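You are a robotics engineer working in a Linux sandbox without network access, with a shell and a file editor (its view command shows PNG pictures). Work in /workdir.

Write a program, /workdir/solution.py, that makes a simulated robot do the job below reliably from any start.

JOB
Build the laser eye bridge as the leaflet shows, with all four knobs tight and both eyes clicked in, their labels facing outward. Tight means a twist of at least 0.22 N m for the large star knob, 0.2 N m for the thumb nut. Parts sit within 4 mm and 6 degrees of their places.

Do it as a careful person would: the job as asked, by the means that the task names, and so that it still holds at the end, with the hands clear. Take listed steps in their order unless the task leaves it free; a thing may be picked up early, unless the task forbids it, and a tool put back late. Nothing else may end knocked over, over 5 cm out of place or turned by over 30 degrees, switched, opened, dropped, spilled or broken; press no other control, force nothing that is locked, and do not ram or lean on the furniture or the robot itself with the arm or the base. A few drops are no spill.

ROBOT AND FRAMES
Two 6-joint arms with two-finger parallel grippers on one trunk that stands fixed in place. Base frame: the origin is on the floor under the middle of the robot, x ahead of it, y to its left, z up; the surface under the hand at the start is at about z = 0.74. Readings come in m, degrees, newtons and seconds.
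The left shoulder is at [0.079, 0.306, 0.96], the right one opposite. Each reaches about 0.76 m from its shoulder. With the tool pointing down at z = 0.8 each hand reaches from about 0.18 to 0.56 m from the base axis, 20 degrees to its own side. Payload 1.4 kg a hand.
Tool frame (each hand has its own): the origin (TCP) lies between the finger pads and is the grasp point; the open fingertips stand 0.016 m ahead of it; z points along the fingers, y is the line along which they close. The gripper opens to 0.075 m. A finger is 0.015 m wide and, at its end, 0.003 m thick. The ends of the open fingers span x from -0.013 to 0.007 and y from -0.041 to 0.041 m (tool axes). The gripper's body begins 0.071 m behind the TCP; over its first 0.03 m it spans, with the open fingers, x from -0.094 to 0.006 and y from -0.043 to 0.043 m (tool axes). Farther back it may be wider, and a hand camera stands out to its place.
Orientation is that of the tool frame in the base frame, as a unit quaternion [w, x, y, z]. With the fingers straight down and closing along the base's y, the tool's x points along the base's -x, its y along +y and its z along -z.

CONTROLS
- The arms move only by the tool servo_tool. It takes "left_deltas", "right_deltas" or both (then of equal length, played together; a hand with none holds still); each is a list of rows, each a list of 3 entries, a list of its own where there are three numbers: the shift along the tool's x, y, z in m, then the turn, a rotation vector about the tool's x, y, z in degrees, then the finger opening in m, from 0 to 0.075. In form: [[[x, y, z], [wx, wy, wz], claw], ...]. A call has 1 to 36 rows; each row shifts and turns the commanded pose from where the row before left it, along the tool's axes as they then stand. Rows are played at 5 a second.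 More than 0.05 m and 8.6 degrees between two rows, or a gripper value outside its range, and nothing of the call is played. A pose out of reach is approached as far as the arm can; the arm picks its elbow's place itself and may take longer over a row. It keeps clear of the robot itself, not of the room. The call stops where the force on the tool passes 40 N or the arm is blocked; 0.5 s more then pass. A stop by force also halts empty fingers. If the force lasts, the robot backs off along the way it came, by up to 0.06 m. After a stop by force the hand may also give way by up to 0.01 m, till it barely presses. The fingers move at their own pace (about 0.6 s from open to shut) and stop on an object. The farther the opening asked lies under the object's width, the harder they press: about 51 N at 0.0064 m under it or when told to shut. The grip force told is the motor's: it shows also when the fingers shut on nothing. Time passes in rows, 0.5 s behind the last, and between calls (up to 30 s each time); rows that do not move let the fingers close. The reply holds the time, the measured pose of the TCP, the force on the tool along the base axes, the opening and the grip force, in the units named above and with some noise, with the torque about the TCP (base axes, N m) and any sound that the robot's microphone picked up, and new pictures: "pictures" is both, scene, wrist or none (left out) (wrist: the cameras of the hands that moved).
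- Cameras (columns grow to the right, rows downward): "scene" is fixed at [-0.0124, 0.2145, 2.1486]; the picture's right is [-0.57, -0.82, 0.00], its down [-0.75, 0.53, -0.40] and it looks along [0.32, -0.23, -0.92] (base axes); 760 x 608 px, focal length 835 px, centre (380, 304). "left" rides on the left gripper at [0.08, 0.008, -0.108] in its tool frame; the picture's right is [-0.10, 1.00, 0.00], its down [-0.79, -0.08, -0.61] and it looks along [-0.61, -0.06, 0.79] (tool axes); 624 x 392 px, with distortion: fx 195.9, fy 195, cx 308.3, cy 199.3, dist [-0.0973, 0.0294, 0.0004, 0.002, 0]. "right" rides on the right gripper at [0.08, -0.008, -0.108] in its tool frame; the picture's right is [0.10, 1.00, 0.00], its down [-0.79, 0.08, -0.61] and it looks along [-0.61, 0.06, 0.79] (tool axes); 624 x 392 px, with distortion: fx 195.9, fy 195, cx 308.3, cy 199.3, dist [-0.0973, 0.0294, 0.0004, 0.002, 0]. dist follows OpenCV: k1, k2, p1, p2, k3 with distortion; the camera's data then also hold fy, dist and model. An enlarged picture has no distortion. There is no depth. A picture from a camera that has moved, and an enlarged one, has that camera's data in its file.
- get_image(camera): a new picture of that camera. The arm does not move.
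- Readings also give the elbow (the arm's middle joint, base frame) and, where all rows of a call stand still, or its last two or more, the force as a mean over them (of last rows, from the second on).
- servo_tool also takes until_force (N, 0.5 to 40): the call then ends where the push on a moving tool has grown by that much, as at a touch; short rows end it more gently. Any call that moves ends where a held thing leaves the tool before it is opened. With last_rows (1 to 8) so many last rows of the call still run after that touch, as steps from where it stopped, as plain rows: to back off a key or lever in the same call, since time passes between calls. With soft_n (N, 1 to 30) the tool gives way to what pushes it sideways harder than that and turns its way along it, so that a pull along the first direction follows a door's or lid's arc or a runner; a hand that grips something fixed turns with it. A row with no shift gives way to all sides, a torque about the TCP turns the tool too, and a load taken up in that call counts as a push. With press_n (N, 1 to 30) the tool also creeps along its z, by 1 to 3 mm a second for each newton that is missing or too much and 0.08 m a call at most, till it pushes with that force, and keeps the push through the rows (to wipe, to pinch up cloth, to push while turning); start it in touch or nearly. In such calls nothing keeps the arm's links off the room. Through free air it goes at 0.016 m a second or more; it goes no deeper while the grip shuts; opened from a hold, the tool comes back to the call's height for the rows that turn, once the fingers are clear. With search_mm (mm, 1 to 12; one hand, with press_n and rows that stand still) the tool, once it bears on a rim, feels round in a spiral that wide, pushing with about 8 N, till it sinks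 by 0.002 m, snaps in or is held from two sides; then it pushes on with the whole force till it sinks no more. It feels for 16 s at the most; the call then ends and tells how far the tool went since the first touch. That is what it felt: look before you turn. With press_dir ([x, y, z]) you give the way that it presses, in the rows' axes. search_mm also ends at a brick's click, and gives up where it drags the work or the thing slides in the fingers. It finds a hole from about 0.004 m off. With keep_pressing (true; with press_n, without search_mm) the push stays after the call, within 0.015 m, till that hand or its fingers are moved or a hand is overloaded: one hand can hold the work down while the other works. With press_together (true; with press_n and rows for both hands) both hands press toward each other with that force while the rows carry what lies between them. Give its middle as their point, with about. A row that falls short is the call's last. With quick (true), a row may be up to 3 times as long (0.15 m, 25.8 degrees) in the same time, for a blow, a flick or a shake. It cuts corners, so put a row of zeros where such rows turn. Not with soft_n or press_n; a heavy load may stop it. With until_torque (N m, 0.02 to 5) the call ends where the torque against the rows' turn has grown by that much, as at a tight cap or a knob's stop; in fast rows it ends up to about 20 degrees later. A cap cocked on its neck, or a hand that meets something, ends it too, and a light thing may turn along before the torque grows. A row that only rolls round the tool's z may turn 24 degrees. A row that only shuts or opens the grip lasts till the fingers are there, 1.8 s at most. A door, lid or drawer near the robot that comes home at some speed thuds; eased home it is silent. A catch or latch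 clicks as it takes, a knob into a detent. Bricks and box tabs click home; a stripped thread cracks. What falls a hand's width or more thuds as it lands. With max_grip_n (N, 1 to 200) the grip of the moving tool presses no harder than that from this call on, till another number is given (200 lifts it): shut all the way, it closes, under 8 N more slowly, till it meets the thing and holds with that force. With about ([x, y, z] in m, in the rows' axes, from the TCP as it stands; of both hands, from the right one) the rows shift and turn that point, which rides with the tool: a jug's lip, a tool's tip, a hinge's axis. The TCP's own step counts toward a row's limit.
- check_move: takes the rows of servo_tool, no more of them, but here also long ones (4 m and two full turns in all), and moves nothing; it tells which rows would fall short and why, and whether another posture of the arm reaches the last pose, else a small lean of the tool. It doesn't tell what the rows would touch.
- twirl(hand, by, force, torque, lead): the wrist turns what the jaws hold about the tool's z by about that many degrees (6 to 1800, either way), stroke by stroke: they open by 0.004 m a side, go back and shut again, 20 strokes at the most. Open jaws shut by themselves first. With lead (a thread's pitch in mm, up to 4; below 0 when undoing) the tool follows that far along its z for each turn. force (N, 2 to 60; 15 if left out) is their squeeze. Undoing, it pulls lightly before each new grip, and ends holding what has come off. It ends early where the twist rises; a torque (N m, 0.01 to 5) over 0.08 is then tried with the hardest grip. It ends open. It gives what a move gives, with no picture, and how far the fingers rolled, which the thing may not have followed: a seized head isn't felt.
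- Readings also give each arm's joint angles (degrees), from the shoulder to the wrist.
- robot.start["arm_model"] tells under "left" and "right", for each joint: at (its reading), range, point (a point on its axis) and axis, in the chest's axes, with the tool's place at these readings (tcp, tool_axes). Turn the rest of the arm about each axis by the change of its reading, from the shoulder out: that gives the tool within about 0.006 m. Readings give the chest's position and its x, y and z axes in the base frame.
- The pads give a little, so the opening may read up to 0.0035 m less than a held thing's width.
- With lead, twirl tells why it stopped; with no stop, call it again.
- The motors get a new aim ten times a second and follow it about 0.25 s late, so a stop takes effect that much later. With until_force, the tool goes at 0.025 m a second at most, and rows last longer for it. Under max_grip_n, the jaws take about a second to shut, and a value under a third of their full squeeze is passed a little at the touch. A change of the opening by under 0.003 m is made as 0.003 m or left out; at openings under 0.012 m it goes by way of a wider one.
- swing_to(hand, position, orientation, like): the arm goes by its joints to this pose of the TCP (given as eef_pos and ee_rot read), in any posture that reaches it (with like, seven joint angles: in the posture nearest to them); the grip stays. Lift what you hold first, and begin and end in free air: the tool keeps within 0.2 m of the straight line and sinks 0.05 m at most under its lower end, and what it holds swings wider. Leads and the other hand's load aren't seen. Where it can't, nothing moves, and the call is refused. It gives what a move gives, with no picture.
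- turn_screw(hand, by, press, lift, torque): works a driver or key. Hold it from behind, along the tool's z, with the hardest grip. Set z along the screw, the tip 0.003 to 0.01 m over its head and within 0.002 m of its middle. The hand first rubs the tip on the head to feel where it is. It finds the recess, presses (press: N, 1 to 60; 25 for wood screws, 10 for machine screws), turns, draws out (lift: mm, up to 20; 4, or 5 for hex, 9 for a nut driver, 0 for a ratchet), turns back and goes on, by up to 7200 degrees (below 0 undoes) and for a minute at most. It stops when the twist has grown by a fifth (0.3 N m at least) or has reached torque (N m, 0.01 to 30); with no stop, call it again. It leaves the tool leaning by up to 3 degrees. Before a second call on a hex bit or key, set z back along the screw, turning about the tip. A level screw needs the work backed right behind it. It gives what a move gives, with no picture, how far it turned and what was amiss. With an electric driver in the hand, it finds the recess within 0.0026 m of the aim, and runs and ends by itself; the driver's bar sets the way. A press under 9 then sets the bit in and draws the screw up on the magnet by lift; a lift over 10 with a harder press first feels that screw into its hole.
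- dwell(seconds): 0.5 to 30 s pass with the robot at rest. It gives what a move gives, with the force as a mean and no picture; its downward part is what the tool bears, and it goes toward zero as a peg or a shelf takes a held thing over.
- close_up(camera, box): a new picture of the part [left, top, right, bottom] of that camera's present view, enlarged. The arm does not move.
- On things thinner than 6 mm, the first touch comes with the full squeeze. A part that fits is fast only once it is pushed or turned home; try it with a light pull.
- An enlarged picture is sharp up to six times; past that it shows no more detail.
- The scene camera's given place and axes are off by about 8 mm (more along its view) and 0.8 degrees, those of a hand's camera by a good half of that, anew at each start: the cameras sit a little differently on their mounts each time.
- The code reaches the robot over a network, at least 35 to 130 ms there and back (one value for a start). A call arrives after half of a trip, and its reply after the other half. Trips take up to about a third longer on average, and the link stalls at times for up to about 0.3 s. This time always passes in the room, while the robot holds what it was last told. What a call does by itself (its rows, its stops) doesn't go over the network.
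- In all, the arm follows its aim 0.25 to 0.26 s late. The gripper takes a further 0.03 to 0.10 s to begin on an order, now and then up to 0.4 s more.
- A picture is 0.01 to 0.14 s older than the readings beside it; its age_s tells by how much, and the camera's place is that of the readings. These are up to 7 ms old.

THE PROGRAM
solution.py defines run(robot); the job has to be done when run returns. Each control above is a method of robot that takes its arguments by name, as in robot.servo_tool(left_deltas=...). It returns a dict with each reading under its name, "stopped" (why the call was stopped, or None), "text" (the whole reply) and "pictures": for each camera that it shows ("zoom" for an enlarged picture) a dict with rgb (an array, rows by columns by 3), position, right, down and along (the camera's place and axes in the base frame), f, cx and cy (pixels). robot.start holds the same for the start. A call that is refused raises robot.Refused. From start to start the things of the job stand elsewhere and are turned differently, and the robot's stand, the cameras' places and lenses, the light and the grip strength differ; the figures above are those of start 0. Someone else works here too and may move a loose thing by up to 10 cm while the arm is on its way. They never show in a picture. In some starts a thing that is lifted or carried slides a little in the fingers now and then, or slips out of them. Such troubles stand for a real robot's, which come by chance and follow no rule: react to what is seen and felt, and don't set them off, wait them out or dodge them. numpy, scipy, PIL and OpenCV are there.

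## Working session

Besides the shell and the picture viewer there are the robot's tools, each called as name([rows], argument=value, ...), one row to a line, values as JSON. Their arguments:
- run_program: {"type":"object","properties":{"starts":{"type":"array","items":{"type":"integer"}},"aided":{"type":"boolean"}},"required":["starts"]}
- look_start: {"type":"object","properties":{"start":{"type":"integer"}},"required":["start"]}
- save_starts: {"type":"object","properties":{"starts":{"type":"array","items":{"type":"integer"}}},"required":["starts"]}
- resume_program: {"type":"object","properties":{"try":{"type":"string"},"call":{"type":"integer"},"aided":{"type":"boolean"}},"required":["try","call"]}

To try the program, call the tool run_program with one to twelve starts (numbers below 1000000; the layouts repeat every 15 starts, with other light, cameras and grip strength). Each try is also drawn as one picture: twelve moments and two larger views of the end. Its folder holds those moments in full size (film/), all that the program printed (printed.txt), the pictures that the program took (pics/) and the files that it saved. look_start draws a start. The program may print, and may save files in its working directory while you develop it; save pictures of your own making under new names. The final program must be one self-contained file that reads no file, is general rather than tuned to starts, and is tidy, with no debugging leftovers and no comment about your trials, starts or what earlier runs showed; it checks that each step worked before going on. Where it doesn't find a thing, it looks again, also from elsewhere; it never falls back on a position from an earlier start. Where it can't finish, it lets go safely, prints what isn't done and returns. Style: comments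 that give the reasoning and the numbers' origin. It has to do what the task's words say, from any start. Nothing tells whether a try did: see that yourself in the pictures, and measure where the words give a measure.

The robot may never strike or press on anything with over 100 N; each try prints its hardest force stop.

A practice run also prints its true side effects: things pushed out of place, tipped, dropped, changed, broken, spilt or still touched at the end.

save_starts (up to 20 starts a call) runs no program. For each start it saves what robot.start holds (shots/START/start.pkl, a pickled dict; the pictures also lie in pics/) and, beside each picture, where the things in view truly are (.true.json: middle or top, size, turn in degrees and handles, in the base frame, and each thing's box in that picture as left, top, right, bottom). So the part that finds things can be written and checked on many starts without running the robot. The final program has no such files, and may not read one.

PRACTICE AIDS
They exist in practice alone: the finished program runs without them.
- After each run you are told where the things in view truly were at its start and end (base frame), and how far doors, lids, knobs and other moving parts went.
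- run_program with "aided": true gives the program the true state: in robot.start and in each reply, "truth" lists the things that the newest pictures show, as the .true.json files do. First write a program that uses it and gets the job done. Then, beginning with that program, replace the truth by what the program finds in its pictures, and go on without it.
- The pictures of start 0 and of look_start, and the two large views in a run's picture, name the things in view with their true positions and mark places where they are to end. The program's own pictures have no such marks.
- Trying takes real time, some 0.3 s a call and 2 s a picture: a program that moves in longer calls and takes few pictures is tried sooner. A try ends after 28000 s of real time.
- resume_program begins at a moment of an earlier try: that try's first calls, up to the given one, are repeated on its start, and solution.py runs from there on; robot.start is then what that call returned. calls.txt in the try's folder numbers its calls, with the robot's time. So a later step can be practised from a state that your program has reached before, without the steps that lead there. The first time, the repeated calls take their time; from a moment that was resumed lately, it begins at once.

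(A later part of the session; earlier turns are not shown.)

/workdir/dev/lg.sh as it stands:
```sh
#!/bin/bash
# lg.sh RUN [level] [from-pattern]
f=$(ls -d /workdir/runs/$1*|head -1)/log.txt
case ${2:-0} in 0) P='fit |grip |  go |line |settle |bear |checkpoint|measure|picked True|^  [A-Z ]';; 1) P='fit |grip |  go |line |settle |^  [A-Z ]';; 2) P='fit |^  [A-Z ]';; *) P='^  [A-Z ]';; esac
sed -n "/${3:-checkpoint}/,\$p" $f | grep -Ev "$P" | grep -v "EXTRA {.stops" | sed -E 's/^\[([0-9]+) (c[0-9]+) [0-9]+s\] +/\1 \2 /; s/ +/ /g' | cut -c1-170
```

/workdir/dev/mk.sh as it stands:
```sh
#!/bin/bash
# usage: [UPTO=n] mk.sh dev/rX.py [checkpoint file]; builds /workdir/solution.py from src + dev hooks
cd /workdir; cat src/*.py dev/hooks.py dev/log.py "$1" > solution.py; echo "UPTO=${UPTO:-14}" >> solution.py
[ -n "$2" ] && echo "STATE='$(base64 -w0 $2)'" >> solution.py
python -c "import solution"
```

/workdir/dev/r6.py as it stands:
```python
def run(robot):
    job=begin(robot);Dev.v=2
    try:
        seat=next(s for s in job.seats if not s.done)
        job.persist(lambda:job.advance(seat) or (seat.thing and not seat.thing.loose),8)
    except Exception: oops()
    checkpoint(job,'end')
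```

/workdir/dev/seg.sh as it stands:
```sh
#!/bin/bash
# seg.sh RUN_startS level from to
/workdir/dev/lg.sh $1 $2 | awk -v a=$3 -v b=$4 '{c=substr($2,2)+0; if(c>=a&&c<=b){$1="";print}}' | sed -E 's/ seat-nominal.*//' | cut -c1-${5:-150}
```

```bash
cd /workdir && dev/seg.sh 047_start75 2 305 340 200 | head -70
```

```text
 c305 === checkpoint 305 star knob held
 c306 go right [ 7. 3. 120. 3. -9. -8.] err [ 0.15 -0.4 -0.6 0.71 0.43 0.03] 5s
 c308 line err [0.17 0.16 1.93 | 0.20 -0.22 0.23] F [0.5, 0.3, 1.7] sag [-0.26 -0.01 0.26 -0.64 -0.53 0.1 ]
 c310 measure: part-home [-9.66 -0.13 17.05 | -0.27 0.43 -0.14] depth 9.0
 c311 line err [2.29 0.49 2.64 | -0.11 -0.64 -0.08] F [-3.3, 0.5, -0.4] sag [-0.22 -0.01 0.2 -0.83 -0.45 0.09]
 c314 settle [2.56 0.43 2.76 | -0.11 -0.64 -0.08] -> [-0.23 0.03 0.07 | -0.22 0.13 -0.08] True 3
 c316 measure: part-home [0.78 0.22 13.45 | 0.37 -0.93 -0.04] depth 9.0
 c318 bear 2.5 err [-2.97 -2.19 -0.43 | -0.07 0.19 -0.31] F [-5.4, -1.8, 4.9] tw 0.04 w 35.3
 c319 bear 2.5 err [1.68 1.37 -0.72 | 0.15 -0.85 0.01] F [5.2, 1.6, -1.5] tw -0.05 w 35.6
 c320 bear 2.5 err [-2.49 -2.56 -0.06 | -0.21 0.31 -0.19] F [-5.9, -2.2, 4.6] tw 0.06 w 35.3
 c321 bear 2.5 err [1.47 2.52 -0.65 | 0.11 -0.50 0.14] F [4.0, 2.3, -1.2] tw -0.06 w 35.3
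 c322 bear 2.5 err [0.85 -3.53 -0.33 | -0.42 -0.33 -0.48] F [-4.8, -1.8, 2.8] tw 0.04 w 35.3
 c323 bear 2.5 err [-2.01 2.75 -0.55 | 0.44 0.28 0.44] F [-3.5, 1.4, 2.5] tw -0.02 w 35.3
 c324 bear 2.5 err [-1.19 -0.79 -0.60 | -0.00 0.03 0.02] F [3.5, -0.9, 1.5] tw 0.07 w 35.3
 c324 feel [-1.21 -0.79 -0.61 | -0.00 0.03 0.02]
 c326 measure: part-home [-1.80 -0.73 7.33 | -0.20 1.61 -0.06] depth 9.0
 c327 bear 2.5 err [-0.11 2.07 0.65 | -0.07 -0.23 0.41] F [-2.8, -2.6, 2.8] tw 0.08 w 35.3
 c328 line False err [0.52 -0.47 6.35 | -0.24 -0.18 0.07] F [-0.9, -2.8, -5.9] sag [-0.22 -0.01 0.2 -0.84 -0.45 0.17]
 c330 measure: part-home [-2.55 1.42 7.27 | 1.84 0.82 10.18] depth 9.0
 c331 line False err [0.01 -0.31 -0.31 | -0.14 -0.09 -0.01] F [1.9, 1.2, 3.3] sag [-0.22 -0.01 0.2 -0.84 -0.45 0.17]
 c331 CAUGHT True
 c333 grip 38.8 -> 38.5 0.1 moved [0.18 0.01 0.03 | 0.26 -0.22 -0.26]
 c335 grip 47.3 -> 47.5 0.0 moved [0.23 0.30 0.13 | 0.11 -0.08 0.03]
 c337 gauge star knob 7.3 [1.11 0.85 7.47 | 0.36 1.62 -70.18]
 c338 line err [-0.47 -1.69 0.18 | -0.47 0.10 -0.06] F [0.4, -0.1, -1.1] sag [-0.22 -0.03 0.24 -0.84 -0.25 0.07]
 c338 === checkpoint 338 end
```

```bash
cd /workdir && dev/mk.sh dev/r6.py runs/042_start67/ck0581.bin && cat dev/hooks.py | head -120
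```

```text
# ---- dev hooks ----
import pickle,time,os,sys,traceback
np.set_printoptions(suppress=True,precision=2,linewidth=200)
class Dev: n=0;calls=0;t0=time.time();bench=None;simt=0;save=True
def log(*a): print('[%d c%d %.0fs]'%(Dev.simt,Dev.calls,time.time()-Dev.t0),*a,flush=True,file=LOG)
LOG=open('log.txt','a') if os.path.exists('solution.py') and os.getcwd()!='/workdir' else sys.stdout
def oops(): traceback.print_exc(file=LOG);LOG.flush();sys.stdout.write(traceback.format_exc().splitlines()[-1]+'\n')
def ps(T): return '(%s | %s)'%(' '.join('%.1f'%v for v in T[:3,3]/MM),' '.join('%.1f'%v for v in Rotation.from_matrix(T[:3,:3]).as_euler('ZYX')/DEG))
def ds(d): return '[%s | %s]'%(' '.join('%.2f'%v for v in d[:3]/MM),' '.join('%.2f'%v for v in d[3:]/DEG))
def snap(view,items,label,others=()):
    Dev.n+=1
    im=view.image.clip(0,255).astype(np.uint8).copy()
    for k,(sh,T) in enumerate(items):
        for p in outline(sh,T,view,others,6).pixels: cv2.circle(im,tuple(np.round(p*16).astype(int).tolist()),14,((255,255,0),(0,255,255),(255,0,255))[k%3],-1,cv2.LINE_AA,4)
    if view.camera!='scene': im=im[::-1,::-1].copy()
    cv2.putText(im,'%d c%d %s'%(Dev.n,Dev.calls,label),(3,14),0,0.5,(255,255,255),1,cv2.LINE_AA)
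    cv2.imwrite('d%04d.jpg'%Dev.n,im[:,:,::-1],[1,88]);return Dev.n
class Spy:
    def __init__(s,robot): s.r=robot;s.start=robot.start;s.Refused=robot.Refused
    def __getattr__(s,n):
        f=getattr(s.__dict__['r'],n)
        def g(**k):
            Dev.calls+=1;r=f(**k);Dev.simt=r.get('time_s',Dev.simt)
            if r.get('stopped'): log('STOPPED',n,r['stopped'])
            for l in r.get('text','').split('\n'):
                if 'sound' in l or 'heard' in l: log('SOUND',l)
            return r
        return g
def wrap(owner,name):
    def deco(g):
        f=getattr(owner,name) if not isinstance(owner,dict) else owner[name]
        h=lambda *a,**k:g(f,*a,**k)
        if isinstance(owner,dict): owner[name]=h
        else: setattr(owner,name,h)
    return deco
NAMES={id(v.shape):v.name for v in list(globals().values()) if isinstance(v,Kind)}
import io,base64,zlib
KINDS={v.name:v for v in list(globals().values()) if isinstance(v,Kind)}
class Pk(pickle.Pickler):
    def persistent_id(s,o):
        if isinstance(o,Kind): return ('k',o.name)
        if isinstance(o,Spy): return ('r',0)
        if isinstance(o,np.ndarray) and o.size>20000: return ('z',o.shape,str(o.dtype))
        if isinstance(o,dict) and 'time_s' in o: return ('n',0)
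        if isinstance(o,type) and o.__name__ in globals() and globals()[o.__name__] is o and o.__module__ not in('collections','scipy.spatial._qhull'): return ('c',o.__name__)
class Un(pickle.Unpickler):
    def persistent_load(s,p):
        return {'k':lambda:KINDS[p[1]],'r':lambda:Dev.spy,'s':lambda:KINDS[p[1]].shape,'z':lambda:np.zeros(p[1],p[2]),'n':lambda:None,'c':lambda:globals()[p[1]]}[p[0]]()
def checkpoint(job,label=''):
    f=io.BytesIO();Pk(f).dump((job.bench,[(s.thing,s.done,s.home) for s in job.seats],Dev.calls,Dev.n,Dev.simt));open('ck%04d.bin'%Dev.calls,'wb').write(zlib.compress(f.getvalue()));log('=== checkpoint',Dev.calls,label)
def restore(robot,b64):
    Dev.spy=Spy(robot);bench,th,Dev.calls,Dev.n,Dev.simt=Un(io.BytesIO(zlib.decompress(base64.b64decode(b64)))).load()
    job=Job.__new__(Job);job.bench=bench;job.survey=Survey(bench);job.hands=[c for c in globals().values() if isinstance(c,type) and issubclass(c,Handling)][-1](bench);job.seats=leaflet_steps()
    for s,t in zip(job.seats,th):
        if isinstance(t,tuple): s.thing,s.done,s.home=(*t,None)[:3];continue
        s.thing=t;s.done=t is not None
        if t is not None and s.kind is not SPACER: t.T[:3,3]=(bench.all_of(BASE)[0].T@s.local)[:3,3]
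        elif t is not None: t.T=bench.all_of(BASE)[0].T@s.local
    for t in bench.things: t.__dict__.setdefault('proven',False)
    for t in bench.things: t.__dict__.setdefault('sure',not(t.loose and t.kind.markings))
    bench.__dict__.setdefault('lost',[]);job.fumbles=0
    for a in bench.arms: a.heard='';a.reply=robot.start;a.calibrate(a.true.x)
    return job
STATE=None

import copy as _copy
def dump(n,views,**k):
    V=[]
    for v in views:
        w=_copy.copy(v);w.image=w.mask=w.grains=None;V.append((w,cv2.imencode('.jpg',v.image.astype(np.uint8),[1,97,cv2.IMWRITE_JPEG_SAMPLING_FACTOR,cv2.IMWRITE_JPEG_SAMPLING_FACTOR_444])[1].tobytes(),cv2.imencode('.png',v.mask)[1].tobytes()))
    class P2(Pk):
        def persistent_id(s,o):
            if isinstance(o,Shape) and id(o) in NAMES: return ('s',NAMES[id(o)])
            return None if isinstance(o,np.ndarray) else Pk.persistent_id(s,o)
    P2(open('f%04d.bin'%n,'wb')).dump(dict(views=V,**k))
```

resume_program(try="042_start67", call=581)

```text
start 67: the program ran to its end; ended at 965 s after 31 calls; force stops 0; side effects: none; picture: runs/048_start67/film.png
truly, at the start (base frame, m): cross bar middle [0.626, -0.08, 0.754], turned 75.0 degrees; bridge post middle [0.63, 0.27, 0.823], turned -90.0 degrees; height spacer middle [0.552, 0.299, 0.749], turned -128.0 degrees; sensor hanger middle [0.442, -0.122, 0.769], turned -86.0 degrees; bridge post middle [0.63, 0.21, 0.823], turned -90.0 degrees; height spacer middle [0.343, 0.282, 0.749], turned -56.0 degrees; sensor hanger middle [0.602, -0.322, 0.769], turned -30.0 degrees; reflector strip middle [0.338, -0.34, 0.748], turned 55.0 degrees; large star knob middle [0.419, 0.047, 0.753], turned 86.0 degrees; thumb nut middle [0.627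, 0.343, 0.753], turned -20.0 degrees; laser eye middle [0.371, -0.228, 0.748], turned 122.0 degrees; large star knob middle [0.421, 0.218, 0.753], turned 2.0 degrees; thumb nut middle [0.476, 0.34, 0.753], turned 88.0 degrees; laser eye middle [0.534, -0.424, 0.748], turned 47.0 degrees
truly, at the end (base frame, m): cross bar middle [0.505, -0.051, 0.893], turned 90.0 degrees; bridge post middle [0.505, -0.175, 0.827], turned -91.0 degrees; height spacer middle [0.506, 0.074, 0.87], turned -160.0 degrees; sensor hanger middle [0.292, 0.108, 0.769], turned -20.0 degrees; bridge post middle [0.505, 0.075, 0.827], turned -90.0 degrees; height spacer middle [0.505, -0.174, 0.87], turned -29.0 degrees; sensor hanger middle [0.602, -0.322, 0.769], turned -30.0 degrees; reflector strip middle [0.483, -0.05, 0.756], turned -90.0 degrees; large star knob middle [0.505, -0.175, 0.908], turned 95.0 degrees; thumb nut middle [0.627, 0.343, 0.753], turned -20.0 degrees; laser eye middle [0.371, -0.228, 0.748], turned 122.0 degrees; large star knob middle [0.505, 0.075, 0.916], turned 9.0 degrees; thumb nut middle [0.476, 0.34, 0.753], turned 88.0 degrees; laser eye middle [0.534, -0.424, 0.748], turned 47.0 degrees; leaflet middle [0.826, 0.023, 0.873], turned -83.0 degrees
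```

```bash
cd /workdir && dev/seg.sh 048_start67 2 581 640 200 | head -70; cat dev/t53.py dev/t54.py dev/C.py
```

```text
 c581 === checkpoint 581 star knob held
 c582 go left [-31. 24. 81. 38. -13. -21.] err [ 0.23 0.14 0.22 -0.58 0.85 0.28] 5s
 c584 line err [-0.07 -1.39 0.61 | -0.01 0.14 -0.05] F [1.0, 0.4, 0.6] sag [-0.08 -0.35 0.32 -0.06 -0.43 -0.37]
 c586 measure: part-home [-10.49 2.50 18.24 | -0.01 -0.02 0.31] depth 9.0
 c587 line err [0.25 -2.74 1.42 | 0.15 -0.12 -0.48] F [-4.7, 1.6, -0.7] sag [-0.17 -0.28 -0.07 0.03 -0.45 -0.27]
 c588 settle [0.30 -2.71 1.42 | 0.15 -0.12 -0.48] -> [-0.31 -0.44 0.71 | 0.40 0.03 0.57] True 1
 c590 measure: part-home [0.80 -0.17 12.62 | -0.71 -0.38 -0.58] depth 9.0
 c592 bear 2.5 err [-3.20 0.86 -0.14 | 0.26 0.79 -0.04] F [-5.0, 2.0, 2.1] tw 0.01 w 33.5
 c593 bear 2.5 err [0.91 0.25 -1.59 | 0.48 0.10 0.01] F [3.6, -1.1, 0.5] tw 0.02 w 33.7
 c594 bear 2.5 err [-7.18 1.80 -1.68 | 0.66 1.33 -0.11] F [-6.3, 2.0, 1.3] tw 0.03 w 33.5
 c595 bear 2.5 err [1.51 1.25 -1.55 | 0.47 -0.04 -0.12] F [3.8, -2.0, 2.2] tw -0.07 w 33.5
 c596 bear 2.5 err [-3.83 -3.16 -1.74 | 0.53 0.39 -0.91] F [-5.0, 1.4, 1.5] tw 0.04 w 33.5
 c597 bear 2.5 err [-1.08 4.86 -1.67 | 1.01 0.64 -0.25] F [-4.8, 3.4, 1.4] tw -0.08 w 33.5
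 c598 bear 2.5 err [-2.43 1.56 -1.68 | 0.62 0.81 -0.14] F [-0.1, -1.1, 2.9] tw 0.02 w 33.5
 c598 feel [-2.79 1.83 -1.74 | 0.62 0.81 -0.14]
 c600 measure: part-home [-1.09 0.97 8.02 | 0.08 1.42 -0.62] depth 9.0
 c601 bear 2.5 err [0.14 -0.73 -0.36 | -0.22 0.42 0.38] F [-4.0, 1.2, 1.0] tw 0.07 w 33.5
 c602 line False err [-0.49 0.18 4.55 | -0.10 -0.13 0.20] F [-2.4, 0.5, -3.6] sag [-0.17 -0.28 -0.07 0.02 -0.4 -0.27]
 c604 measure: part-home [0.24 0.62 7.08 | 1.53 -0.65 129.47] depth 9.0
 c605 line False err [-1.34 0.67 -0.61 | -0.08 -0.26 0.22] F [0.0, 0.3, 1.1] sag [-0.17 -0.28 -0.07 0.02 -0.4 -0.27]
 c605 CAUGHT True
 c607 grip 37.0 -> 36.5 0.8 moved [1.23 -0.82 4.04 | -0.11 -0.31 -0.06]
 c609 grip 45.5 -> 45.5 0.0 moved [1.44 -0.32 0.44 | -0.12 -0.32 0.04]
 c611 gauge star knob 6.4 [0.33 -0.81 8.15 | 0.11 0.36 -70.87]
 c612 line err [-1.75 0.88 0.78 | -0.05 0.12 0.21] F [-3.0, 0.5, -0.5] sag [-0.17 -0.46 0.17 -0.05 -0.4 -0.41]
 c612 === checkpoint 612 end
exec(open('/workdir/dev/C.py').read())
j=load('046_start71',968);b=j.bench
t=j.loose(HANGER)[0];seat=j.open_seats(HANGER)[0]
print(ps(t.T),t.T[2,:3],'settled',t.kind.settled(t.T) is not t.T,[(r[2,:3].round(2),round(HANGER.tipping_angle(r)/DEG)) for r in HANGER.rests])
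p=Plan(b,t,seat);print('ease',p.ease());c=p.pick();print(c.cost,len(p.places),np.isfinite(p.togo).sum())
for r in HANGER.rests:
    I=[i for i in range(1,len(p.places)) if p.places[i][0][2,:3]@r[2,:3]>.99]
    if I: print(r[2,:3].round(2),len(I),p.togo[I].min())
for cl in CLOSINGS:
    for a in b.arms:
        cs=p.takings(a,cl)[0];k=np.isfinite(cs)
        if k.any(): print(cl,a.name,k.sum(),np.unique((HANGER.grasps[k]@frame(p=PINCH))[:,:3,3].round(3),axis=0)/MM)
exec(open('/workdir/dev/C.py').read())
from multiprocessing import Pool
def one(name):
    kind=KINDS[name];out=[]
    j=load('046_start71',int(sorted(glob.glob('/workdir/runs/046_start71/ck*'))[0][-8:-4]));b=j.bench
    b.things=[t for t in b.things if not t.loose];seat=j.open_seats(kind)[0]
    for r in kind.rests:
        row=[]
        for xy,h in (((.41,-.28),.3),((.33,.1),1.5),((.5,-.4),2.9),((.38,-.05),4.2)):
            t=Thing(kind,kind.resting(turn(2,h)@r,xy));b.things.append(t);p=Plan(b,t,seat);row.append('%.0f/%.0f'%(p.pick().cost,p.ease()));b.things.remove(t)
        out.append('%s %s: %s'%(name,r[2,:3].round(2),' '.join(row)))
    return '\n'.join(out)
for l in Pool(2).map(one,sys.argv[1:] or [k.name for k in PARTS]): print(l)
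exec(open('/workdir/dev/S.py').read())
_ps=ps
import os;os.chdir('/workdir')
exec(open('/workdir/dev/hooks.py').read())
class F2(Fake): Refused=Exception
def rdir(run): return glob.glob('/workdir/runs/%s*'%run)[0]
def load(run,ck): return restore(F2(0),base64.b64encode(open('%s/ck%04d.bin'%(rdir(run),ck),'rb').read()))
def fitdump(run,n):
    d=Un(io.BytesIO(open('%s/f%04d.bin'%(rdir(run),n),'rb').read())).load();V=[]
    for v,png,mask in d['views']:
        v.image=cv2.imdecode(np.frombuffer(png,np.uint8),1).astype(np.float32);v.mask=cv2.imdecode(np.frombuffer(mask,np.uint8),0);v.grains={};b=cv2.blur(v.image,(2,3))[::3];v.noise=np.median(length(b[:,2::3]-b[:,:-2:3]));V.append(v)
    d['views']=V;return d
def show(ims,c=3,name='v.png'):
    I=[cv2.resize(i,(624,392),interpolation=cv2.INTER_AREA) for i in ims]
    while len(I)%c: I.append(0*I[0])
    cv2.imwrite('/workdir/'+name,np.vstack([np.hstack(I[i:i+c]) for i in range(0,len(I),c)])[:,:,::-1])
def flip(v,im): return im if v.camera=='scene' else im[::-1,::-1]
```

```bash
cd /workdir && cat src/30_things.py
```

```text
# ----------------------------------------------------------------------------------------------
# The things, in millimetres, as measured on enlarged pictures. Each has its origin at the middle
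# of its foot and stands as in the finished bridge: x along the bar, y away from the eyes, z up.
# ----------------------------------------------------------------------------------------------

SOCKET_X, STUD_X, FRAME_Y, POCKET_Y = 125., 45., -22.5, -22.5
PLATE_TOP, FRAME_TOP, SOCKET_FLOOR, SOCKET_TOP = 8., 12.8, 10., 35.9
POST_FOOT, POST_BODY, POST_TOP = 27.2, 111., 154.
SPACER_TOP, BAR_TOP, BAR_STUD_TOP = 18., 16., 28.5
TAB_BOTTOM, TAB_TOP, POCKET_TOP, POCKET_FLOOR = 54.5, 58., 22.1, 4.

# The middle of a finger's rounded end, in the tool frame. A grasp puts this point on the part.
PINCH = np.array([-1.5, 0., 7.]) * MM


def base_shape():
    shape = Shape().mark(rectangle(319, 93.95, PLATE_TOP - 0.7, 0, -7.65), tint=(1, -0.7, 1), weight=0.5)
    shape.solid(np.vstack([rectangle(319, 93.6, z, 0, -7.53) for z in (0, PLATE_TOP - 0.9)]))
    shape.mark(rectangle(119.7, 15.7, PLATE_TOP, 0, 18.05), tint=DARK)                   # the name plate
    for x in (-SOCKET_X, SOCKET_X):
        shape.block(32, -16, 16, PLATE_TOP, SOCKET_TOP, x).mark(rectangle(15.15, 15.15, SOCKET_TOP, x), weight=0.5)
    outer = np.array([rectangle(149.8, 33.75, z, 0, FRAME_Y) for z in (PLATE_TOP, FRAME_TOP)])
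    inner = np.array([rectangle(141.4, 25.3, PLATE_TOP, 0, FRAME_Y), rectangle(142.6, 27.2, FRAME_TOP, 0, FRAME_Y)])
    shape.loft(outer, crease=0, tint=DARK, solid=False)
    walls = unit(np.cross(UP, np.roll(inner[0], -1, 0) - inner[0]))
    shape.edges(inner[0], np.roll(inner[0], -1, 0), walls, -UP, 0, DARK)
    shape.edges(inner[1], np.roll(inner[1], -1, 0), walls, UP, 0, DARK, 0.4)
    for i in range(4):
        shape.solid(np.vstack([outer[:, [i - 1, i]], inner[:, [i - 1, i]]]).reshape(-1, 3))
    return shape


def leaflet_shape():
    """An A3 board on a low foot; it leans back by 31 degrees."""
    back, high = 297 * np.sin(30.7 * DEG), 297 * np.cos(30.7 * DEG)
    face = np.array([[-210, 0, 0], [210, 0, 0], [210, back, high], [-210, back, high]]) + 13 * UP
    foot = rectangle(420, back, 0, 0, back / 2)
    return Shape().mark(face, unit([0, -high, back]), tint=(1, 1, 1)).solid(np.vstack([face, foot]))


def stud_shape(bottom, top):
    rings = [circle(7.6, bottom), circle(7.6, top - 1.5), circle(5.9, top)]
    return Shape().loft(rings, 0.3, [0], weight=0.7)


def post_shape():
    """Polished, it mirrors the table, and parts of its outline melt into it."""
    shape = Shape(contrast=0.8).add(stud_shape(POST_BODY, POST_TOP), np.eye(4))
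    shape.loft([circle(18.9, POST_FOOT), circle(18.9, POST_BODY - 0.5), circle(17.9, POST_BODY)], crease=0.3)
    return shape.loft([rectangle(side, side, z) for side, z in ((8.3, 0), (12, 1.9), (12, POST_FOOT))], skip=[2])


def bar_shape():
    shape = Shape().block(290, -8.9, 8.9, 0, BAR_TOP, crease=0.4)
    for side in (-1, 1):
        shape.mark(circle(9.5, BAR_TOP, side * SOCKET_X), tint=DARK, weight=0.6)
        shape.add(stud_shape(BAR_TOP, BAR_STUD_TOP), shift(side * STUD_X * MM))
    return shape


def knob_shape(diameter, lobes, tint):
    """A head with six lobes and rounded edges on a bright collar."""
    steps = ((2.9, 14), (0.9, 14.45), (0, 15.45), (0, 24.55), (0.9, 25.55), (2.9, 26))
    shape = Shape().loft([circle(diameter - less, z, lobes=lobes, n=72) for less, z in steps], 0, tint=tint)
    return shape.loft([circle(18.9, 0), circle(18.9, 14)], 0, [1], weight=0.5)


def hanger_shape():
    shape = Shape().block(29.7, -13.35, 13.35, TAB_BOTTOM, TAB_TOP).mark(circle(9.9, TAB_TOP))
    shape.block(29.7, 9.7, 13.35, 43.2, TAB_BOTTOM, skip=[1])
    shape.block(29.7, -13.35, -9.6, POCKET_TOP, TAB_BOTTOM, skip=[0, 1])
    return shape.block(47.2, -35.6, -9.4, 0, POCKET_TOP).mark(rectangle(43.2, 20.2, POCKET_TOP, 0, POCKET_Y))


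def eye_shape():
    rings = [rectangle(39.9 - less, 16.9 - less, z) for less, z in ((2.8, 0), (0, 1.4), (0, 48.6), (2.8, 50))]
    return Shape().loft(rings, 0.3, tint=DARK)


def finger_shape(side):
    """Rows: z, back edge, inner and outer face (from the pad's plane), in the tool frame."""
    rows = ((-51.4, -92, .55, 24), (-37.4, -58, .55, 18.2), (-23.4, -39, .55, 12.3), (-11.4, -28, .55, 7.5),
            (0.6, -20.7, .55, 5.5), (11.6, -11.2, .55, 3.5), (14.6, -5.5, .1, 2))
    rings = [rectangle(5.4 - x, outer - inner, z, (5.4 + x) / 2, side * (inner + outer) / 2)
             for z, x, inner, outer in rows]
    shape = Shape().loft(rings, 0, [0], False, tint=DARK)
    for i in (0, 2, 4):
        shape.solid(np.vstack(rings[i:i + 3]))
    return shape.solid(np.vstack([rectangle(108, 27, z, -48, side * 13.5) for z in (-80, -51)]))


FINGERS = {side: finger_shape(side) for side in (-1, 1)}
PALM = Shape().solid(np.vstack([rectangle(100, 90, z, -42) for z in (-105, -60)]))


def hand_shape(width):
    shape = Shape().add(PALM, np.eye(4))
    for side, finger in FINGERS.items():
        shape.add(finger, shift(y=side * width / 2))
    return shape


def hand_balls(side):
    """Balls that fill the hand: x, y, z and radius, and how far each moves with the opening.

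    Those away from the fingertips are a few millimetres too large, as errors of tilt count more there.
    """
    balls = []
    for z, radius, xs in ((14, 1.5, (4.5, -0.5, -5.5)), (10, 2, (4, -3, -10)), (4, 2.6, (3.5, -6, -15.5)),
                          (-3, 3.2, (3, -9, -20)), (-11, 4.2, (2, -11, -24)), (-20, 6, (1, -15, -31)),
                          (-30, 8.5, (-1, -21, -41)), (-42, 11.5, (-3, -26, -47, -66)),
                          (-56, 14, (-5, -32, -59, -86)), (-71, 15, (-5, -33, -61, -89))):
        balls += [(x, sign * radius, z, radius, sign / 2) for x in xs for sign in (-1, 1)]
    balls += [(x, y, -80, 17, 0) for x in (-7, -34, -61, -88) for y in (-29, 0, 29)]          # palm
    balls += [(-44, 0, z, 35, 0) for z in (-105, -135, -165, -195)] + [(-86, 0, -97, 21, 0)]  # body
    balls += [(x, side * 5, -121, 9, 0) for x in (0, 17, 34, 51, 68)]                         # camera's stalk
    balls += [(86 + x, side * 8 + y, -117 + z, 6, 0)                                          # its cube
              for x, z in ((13, 2), (-2, 13), (-13, -2), (2, -13)) for y in (-9, 9)] + [(86, side * 8, -117, 14, 0)]
    balls = np.array(balls, float)
    return balls[:, :3] * MM, balls[:, 3] * MM, balls[:, 4]


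class Obstacles:
    """Boxes, each with a pose, half sizes, a radius for its upright edges and a skin all round."""

    def __init__(self, rows=()):
        self.rows = list(rows)
        self.back = inverse(np.array([row[0] for row in self.rows]).reshape(-1, 4, 4)).astype(np.float32)
        self.sizes = np.array([row[1:] for row in self.rows], np.float32).reshape(-1, 5)

    def distances(self, points, pick=slice(None)):
        back, sizes = self.back[pick], self.sizes[pick]
        flat = points.reshape(-1, 3).astype(np.float32)
        x, y, z = (np.abs(flat @ back[:, i, :3].T + back[:, i, 3]) - sizes[:, i] for i in range(3))
        side = np.hypot(np.maximum(x + sizes[:, 3], 0), np.maximum(y + sizes[:, 3], 0)) - sizes[:, 3]
        return (np.hypot(np.maximum(side, 0), np.maximum(z, 0)) - sizes[:, 4]).reshape(points.shape[:-1] + (-1,))

    def gap(self, centres, radii):
        """Least free space round each set of balls, counted up to 3 cm."""
        middle = centres.reshape(-1, 3).mean(0)
        near = self.distances(middle) < (length(centres - middle) + radii).max() + 0.03
        if not near.any():
            return np.full(centres.shape[:-2], 0.03)
        return np.minimum((self.distances(centres, near).min(-1) - radii).min(-1), 0.03)


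class Kind:
    """What is known about a sort of thing.

    boxes:  (x, y, z0, z1, size in x, size in y, round) that hold it, for keeping clear
    copies: the turns that leave it the same
    grips:  (pinch point, closing direction, width, cost); the hand may come from any side round
            that direction. Costs count against a plain, firm grasp.
    weight: in newtons, from how far the arm sags under it
    flips:  the axes of half turns that leave its outline the same, but move its `markings`
    stand:  how high over the table it is when upright
    """

    def __init__(self, name, colour, shape, boxes, copies=(np.eye(4),), grips=(), weight=0.3, flips=(), markings=(),
                 stand=0.):
        self.name, self.colour, self.shape, self.copies = name, colour, shape, np.array(copies)
        self.weight, self.markings, self.stand = weight, markings, stand
        self.boxes = [(shift(x * MM, y * MM, (z0 + z1) / 2 * MM), a / 2 * MM, b / 2 * MM, (z1 - z0) / 2 * MM,
                       is_round * a / 2 * MM) for x, y, z0, z1, a, b, is_round in boxes]
        self.corners = np.vstack(shape.hulls)
        volumes = [a * b * c for _, a, b, c, _ in self.boxes]
        self.middle = np.average([box[0][:3, 3] for box in self.boxes], 0, volumes)
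        self.radius = length(self.corners - self.middle).max()
        self.flips = np.array([np.eye(4)] + [about(self.middle, turn(axis, np.pi)) for axis in flips])
        self.balls = self.fill()
        self.rests = [self.resting(np.eye(4), (0, 0))]
        if grips:
            self.grasps, self.widths, self.costs = self.all_grasps(grips)
            self.rests = self.all_rests()
            self.steady_rests = ([T for T in self.rests if self.tipping_angle(T) > 12 * DEG]
                                 or [T for T in self.rests if abs(T[2, 2]) < 0.05])

    def obstacles(self, T, skin=0.):
        return [(T @ pose, a, b, c, radius, skin) for pose, a, b, c, radius in self.boxes]

    def fill(self):
        """Points on the thing's hull pieces, 12 mm apart at most."""
        points = []
        for pose, a, b, c, radius in self.boxes:
            steps = [np.linspace(-h, h, 2 + int(h / 0.006)) for h in (a, b, c)]
            grid = np.array(list(itertools.product(*steps)))
            if radius:
                grid[:, :2] = unit(grid[:, :2]) * np.minimum(length(grid[:, :2]), radius)[:, None]
            points.append(place(pose, grid))
        return np.vstack(points)

    def all_grasps(self, grips):
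        """Tool poses in the thing's frame, every 5 degrees round each grip, where the hand has room."""
        centres, radii, opens = hand_balls(0)
        body, found = Obstacles(self.obstacles(np.eye(4))), []
        for point, axis, width, cost in grips:
            axis = unit(axis)
            x = unit(np.cross(axis, UP if abs(axis[2]) < 0.9 else [0, 1, 0]))
            start = frame(np.c_[x, axis, np.cross(x, axis)], np.array(point) * MM)
            poses = start @ turn(1, np.arange(0, 360, 5) * DEG) @ frame(p=-PINCH)
            balls = centres + np.outer(opens * (width + 3) * MM, [0, 1, 0])
            free = body.gap(balls @ np.swapaxes(poses[:, :3, :3], 1, 2) + poses[:, None, :3, 3], radii) > 0
            found += [(pose, width * MM, cost) for pose in poses[free]]
        return (np.array(column) for column in zip(*found))

    def all_rests(self):
        """Poses in which it can lie on the table, with its middle over the origin."""
        hull, ups = ConvexHull(self.corners), []
        for corners, plane in zip(hull.points[hull.simplices], hull.equations):
            sides = np.cross(np.roll(corners, -1, 0) - corners, self.middle - corners) @ plane[:3]
            new = all((self.copies[:, :3, :3] @ up @ -plane[:3]).max() < 0.97 for up in ups)
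            if new and (sides.min() > -1e-9 or sides.max() < 1e-9):
                ups.append(-plane[:3])
        return [self.resting(frame(Rotation.align_vectors([UP], [up])[0].as_matrix()), (0, 0))
                for up in sorted(ups, key=lambda up: -up[2])]

    def tipping_angle(self, T):
        corners, middle = place(T, self.corners), place(T, self.middle)
        foot = ConvexHull(corners[corners[:, 2] < corners[:, 2].min() + 0.2 * MM, :2], qhull_options="QJ")
        return np.arctan2(-(foot.equations @ np.r_[middle[:2], 1]).max(), middle[2] - TABLE)

    def resting(self, T, xy):
        """On the table, turned as T and with its middle over xy."""
        R = T[:3, :3]
        z = TABLE + self.stand * (R[2, 2] > 0.9) - (self.corners @ R[2]).min()
        return frame(R, np.r_[np.asarray(xy)[:2] - (R @ self.middle)[:2], z])

    def settled(self, T):
        """T without the errors of height and tilt, if it is near a way to rest on the table."""
        ups = np.array([R @ rest[2, :3] for rest in self.rests for R in self.copies[:, :3, :3]]) @ T[:3, :3].T
        tilt = Rotation.align_vectors([UP], [ups[ups[:, 2].argmax()]])[0]
        pose = self.resting(frame(tilt.as_matrix()) @ T, place(T, self.middle))
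        return pose if tilt.magnitude() < 5 * DEG and length(pose[:3, 3] - T[:3, 3]) < 7 * MM else T

    def nearest(self, T, other):
        """Of the poses that have the same outline as T, the one nearest to another."""
        poses = (T @ self.copies[:, None] @ self.flips).reshape(-1, 4, 4)
        return poses[np.abs(poses - other).sum((1, 2)).argmin()]

    def headings(self, T, step):
        """Turns about the upright, in steps, that make T look different."""
        alike = (self.copies[:, :3, :3] @ T[2, :3] @ T[2, :3] > 0.999).sum()
        return np.arange(0, 2 * np.pi / alike - 1e-6, step)


def turns(count):
    return turn(2, np.arange(count) * 2 * np.pi / count)


def level_axis(degrees):
    return np.array([np.cos(degrees * DEG), np.sin(degrees * DEG), 0.])


def both_ways(grips):
    return [(point, sign * np.array(axis), width, cost) for point, axis, width, cost in grips for sign in (1, -1)]


def knob_kind(name, colour, diameter, lobes, flats, tint):
    kind = Kind(name, colour, knob_shape(diameter, lobes, tint),
                [(0, 0, 0, 14, 19, 19, True), (0, 0, 14, 26.5, flats + 1, flats + 1, True)], turns(6),
                [((0, 0, 21), Y, flats, 0), ((0, 0, 15), Y, flats, 1), ((0, 0, 20), X, diameter, 1.5),
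                 ((0, 4, 20), X, diameter, 1.7), ((0, -4, 20), X, diameter, 1.7)])
    # Tipped over, it lies on its collar and on one lobe or two; it can also stand on its rim or its head.
    leans = [(np.arctan2(14, (across - 19) / 2), roll) for across, roll in ((diameter, 0), (flats, 30))]
    kind.rests[1:] = [kind.resting(turn(1, lean) @ turn(2, roll * DEG), (0, 0))
                      for lean, roll in leans + [(np.pi / 2, 30), (np.pi, 0)]]
    return kind


def marking(pairs, normal, tint, least):
    return Marking(np.swapaxes(pairs, 0, 1) * MM, normal, np.array(tint), least)


X, Y = level_axis(0), level_axis(90)
# Pairs of points on a marking and beside it. Between them the logarithm of the colour changes
# along `tint`; the least change that counts is under half of what the pictures show.
Marking = namedtuple("Marking", "points normal tint least")
PATTERN = marking([((x, y, 15), (x, np.sign(y) * 10.3, 15)) for x in np.arange(-58, 59, 2.3) for y in (-5, -2, 2, 5)],
                  UP, (-1, 1, 0), 0.06)
LABEL = marking([((x, -8.5, z), (x, -8.5, 50 - z)) for x in range(-10, 11, 4) for z in (32, 36, 40)],
                -Y, (0, 1, 0), 0.4)
WINDOW = marking([((x, y, 0), (np.sign(x) * 16.5, y, 0)) for x in (-9, -5, 5, 9) for y in (-2, -1, 0, 1, 2)],
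                 -UP, (1, -0.5, -0.5), 0.15)
BASE = Kind("base", "grey", base_shape(),
            [(0, -7.5, 0, PLATE_TOP, 320, 94, False), (0, FRAME_Y, 0, FRAME_TOP, 150, 34, False)]
            + [(x, 0, 0, SOCKET_TOP, 32, 32, False) for x in (-SOCKET_X, SOCKET_X)]
            + [(x, y, 0, 13, 10, 10, True) for x in (-149, 149) for y in (-44, 29)])
# As an obstacle the leaning board is a stair of boxes.
LEAFLET = Kind("leaflet", "grey", leaflet_shape(),
               [(0, 90 + 0.3 * z, 0, z + 28, 424, 180 - 0.6 * z, False) for z in range(0, 105, 15)]
               + [(0, 122, 0, 270, 424, 116, False)])
RACK_FLOOR = 6 * MM
RACK_HOLES = [shift(x * MM, 0, RACK_FLOOR) for x in (-30, 30)]
RACK = Kind("rack", "grey", Shape().block(120.5, -30.2, 30.2, 0, 31.3), [(0, 0, 0, 32, 121, 61, False)], turns(2))
# A pinch point 13 mm over the table keeps the fingertips 2 mm off it at any tilt. The strip is
# taken higher, to clear its frame. Grips off a round part's axis are for when it has fallen over.
STRIP = Kind("reflector strip", "orange", Shape().block(140, -12.05, 12.05, 0, 15, crease=0.5, tint=(1, -0.3, -0.7)),
             [(0, 0, 0, 15, 140, 24, False)], turns(2),
             [((x, 0, z), Y, 24, abs(x) / 60 + extra) for x in (-55, -35, -18, 0, 18, 35, 55)
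              for z, extra in ((16, 0), (13, 0.2), (2, 0.2))]
             + both_ways([((x, y, 7.5), UP, 15, 0.3) for x in (-50, 0, 50) for y in (-4, 4)]),
             flips=[0], markings=[PATTERN])
POST = Kind("post", "grey", post_shape(),
            [(0, 0, 0, POST_FOOT, 12, 12, False), (0, 0, POST_FOOT, POST_BODY, 19, 19, True),
             (0, 0, POST_BODY, POST_TOP, 8, 8, True)], turns(4),
            [(88 * UP + off * level_axis(a + 90), level_axis(a), 19, abs(off) / 4)
             for a in range(0, 90, 10) for off in (0, -4, 4)], 2.2, stand=RACK_FLOOR)
POST.rests[1:] = POST.steady_rests
SPACER = Kind("spacer", "blue",
              Shape().loft([circle(23, 0), circle(23, SPACER_TOP)], 0.5, tint=(-0.6, -0.4, 1))
              .mark(circle(9, SPACER_TOP), tint=DARK).mark(circle(9, 0)[::-1], -UP, tint=DARK),
              [(0, 0, 0, SPACER_TOP, 23, 23, True)],
              [*turns(36), *turns(36) @ about([0, 0, SPACER_TOP / 2 * MM], turn(0, np.pi))],
              [((0, 0, 13), Y, 23, 0), ((-3, 0, 11), Y, 23, 0.7), ((3, 0, 11), Y, 23, 0.7)])
# The bar often lies across the arm's reach, where only its round studs can be gripped.
BAR = Kind("cross bar", "grey", bar_shape(),
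           [(0, 0, 0, BAR_TOP, 290, 18, False)]
           + [(x, 0, BAR_TOP, BAR_STUD_TOP, 8, 8, True) for x in (-STUD_X, STUD_X)], turns(2),
           [((x, 0, 13), Y, 18, abs(x) / 25) for x in (-15, 0, 15)]
           + both_ways([((0, y, 8), UP, 16, 0.3) for y in (-4, 4)])
           + [((STUD_X, 0, BAR_TOP + 12), level_axis(a), 8, 1 + abs(np.sin(a * DEG))) for a in range(0, 360, 10)], 2.2)
STAR_KNOB = knob_kind("star knob", "grey", 37.9, 2.79, 35.2, DARK)
THUMB_NUT = knob_kind("thumb nut", "red", 26.74, 1.92, 24.2, (1, -1, -0.5))
HANGER = Kind("hanger", "grey", hanger_shape(),
              [(0, POCKET_Y, 0, POCKET_TOP, 47.2, 26.2, False), (0, -11.5, POCKET_TOP, TAB_TOP, 30, 4, False),
               (0, 0, TAB_BOTTOM, TAB_TOP, 30, 27, False), (0, 11.5, 43, TAB_TOP, 30, 4, False)],
              grips=both_ways([((0, -12, 59), X, 30, 0), ((0, -6, 53), X, 30, 0.2), ((0, 0, 54), Y, 27, 0.2)]
                              + [((0, y, z), X, 47.2, 0.4) for y, z in ((POCKET_Y, 14), (-17, 11), (-28, 11))]
                              + [((x, POCKET_Y, 12), Y, 26.2, 0.6) for x in (-22, 22)]))
EYE = Kind("laser eye", "grey", eye_shape(), [(0, 0, 0, 50, 40, 17, False)],
           grips=both_ways([((0, y, z), X, 40, 0) for y in (-4.5, 4.5) for z in (7, 25, 43)]
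                           + [((x, y, 25), UP, 50, 0.2) for y in (-4.5, 4.5) for x in (-13, 0, 13)]
                           + [((x, 0, z), Y, 17, 0.1) for x, z in ((0, 8), (0, 42), (-12, 25), (12, 25))]),
           flips=[0, 1, 2], markings=[LABEL, WINDOW])
```

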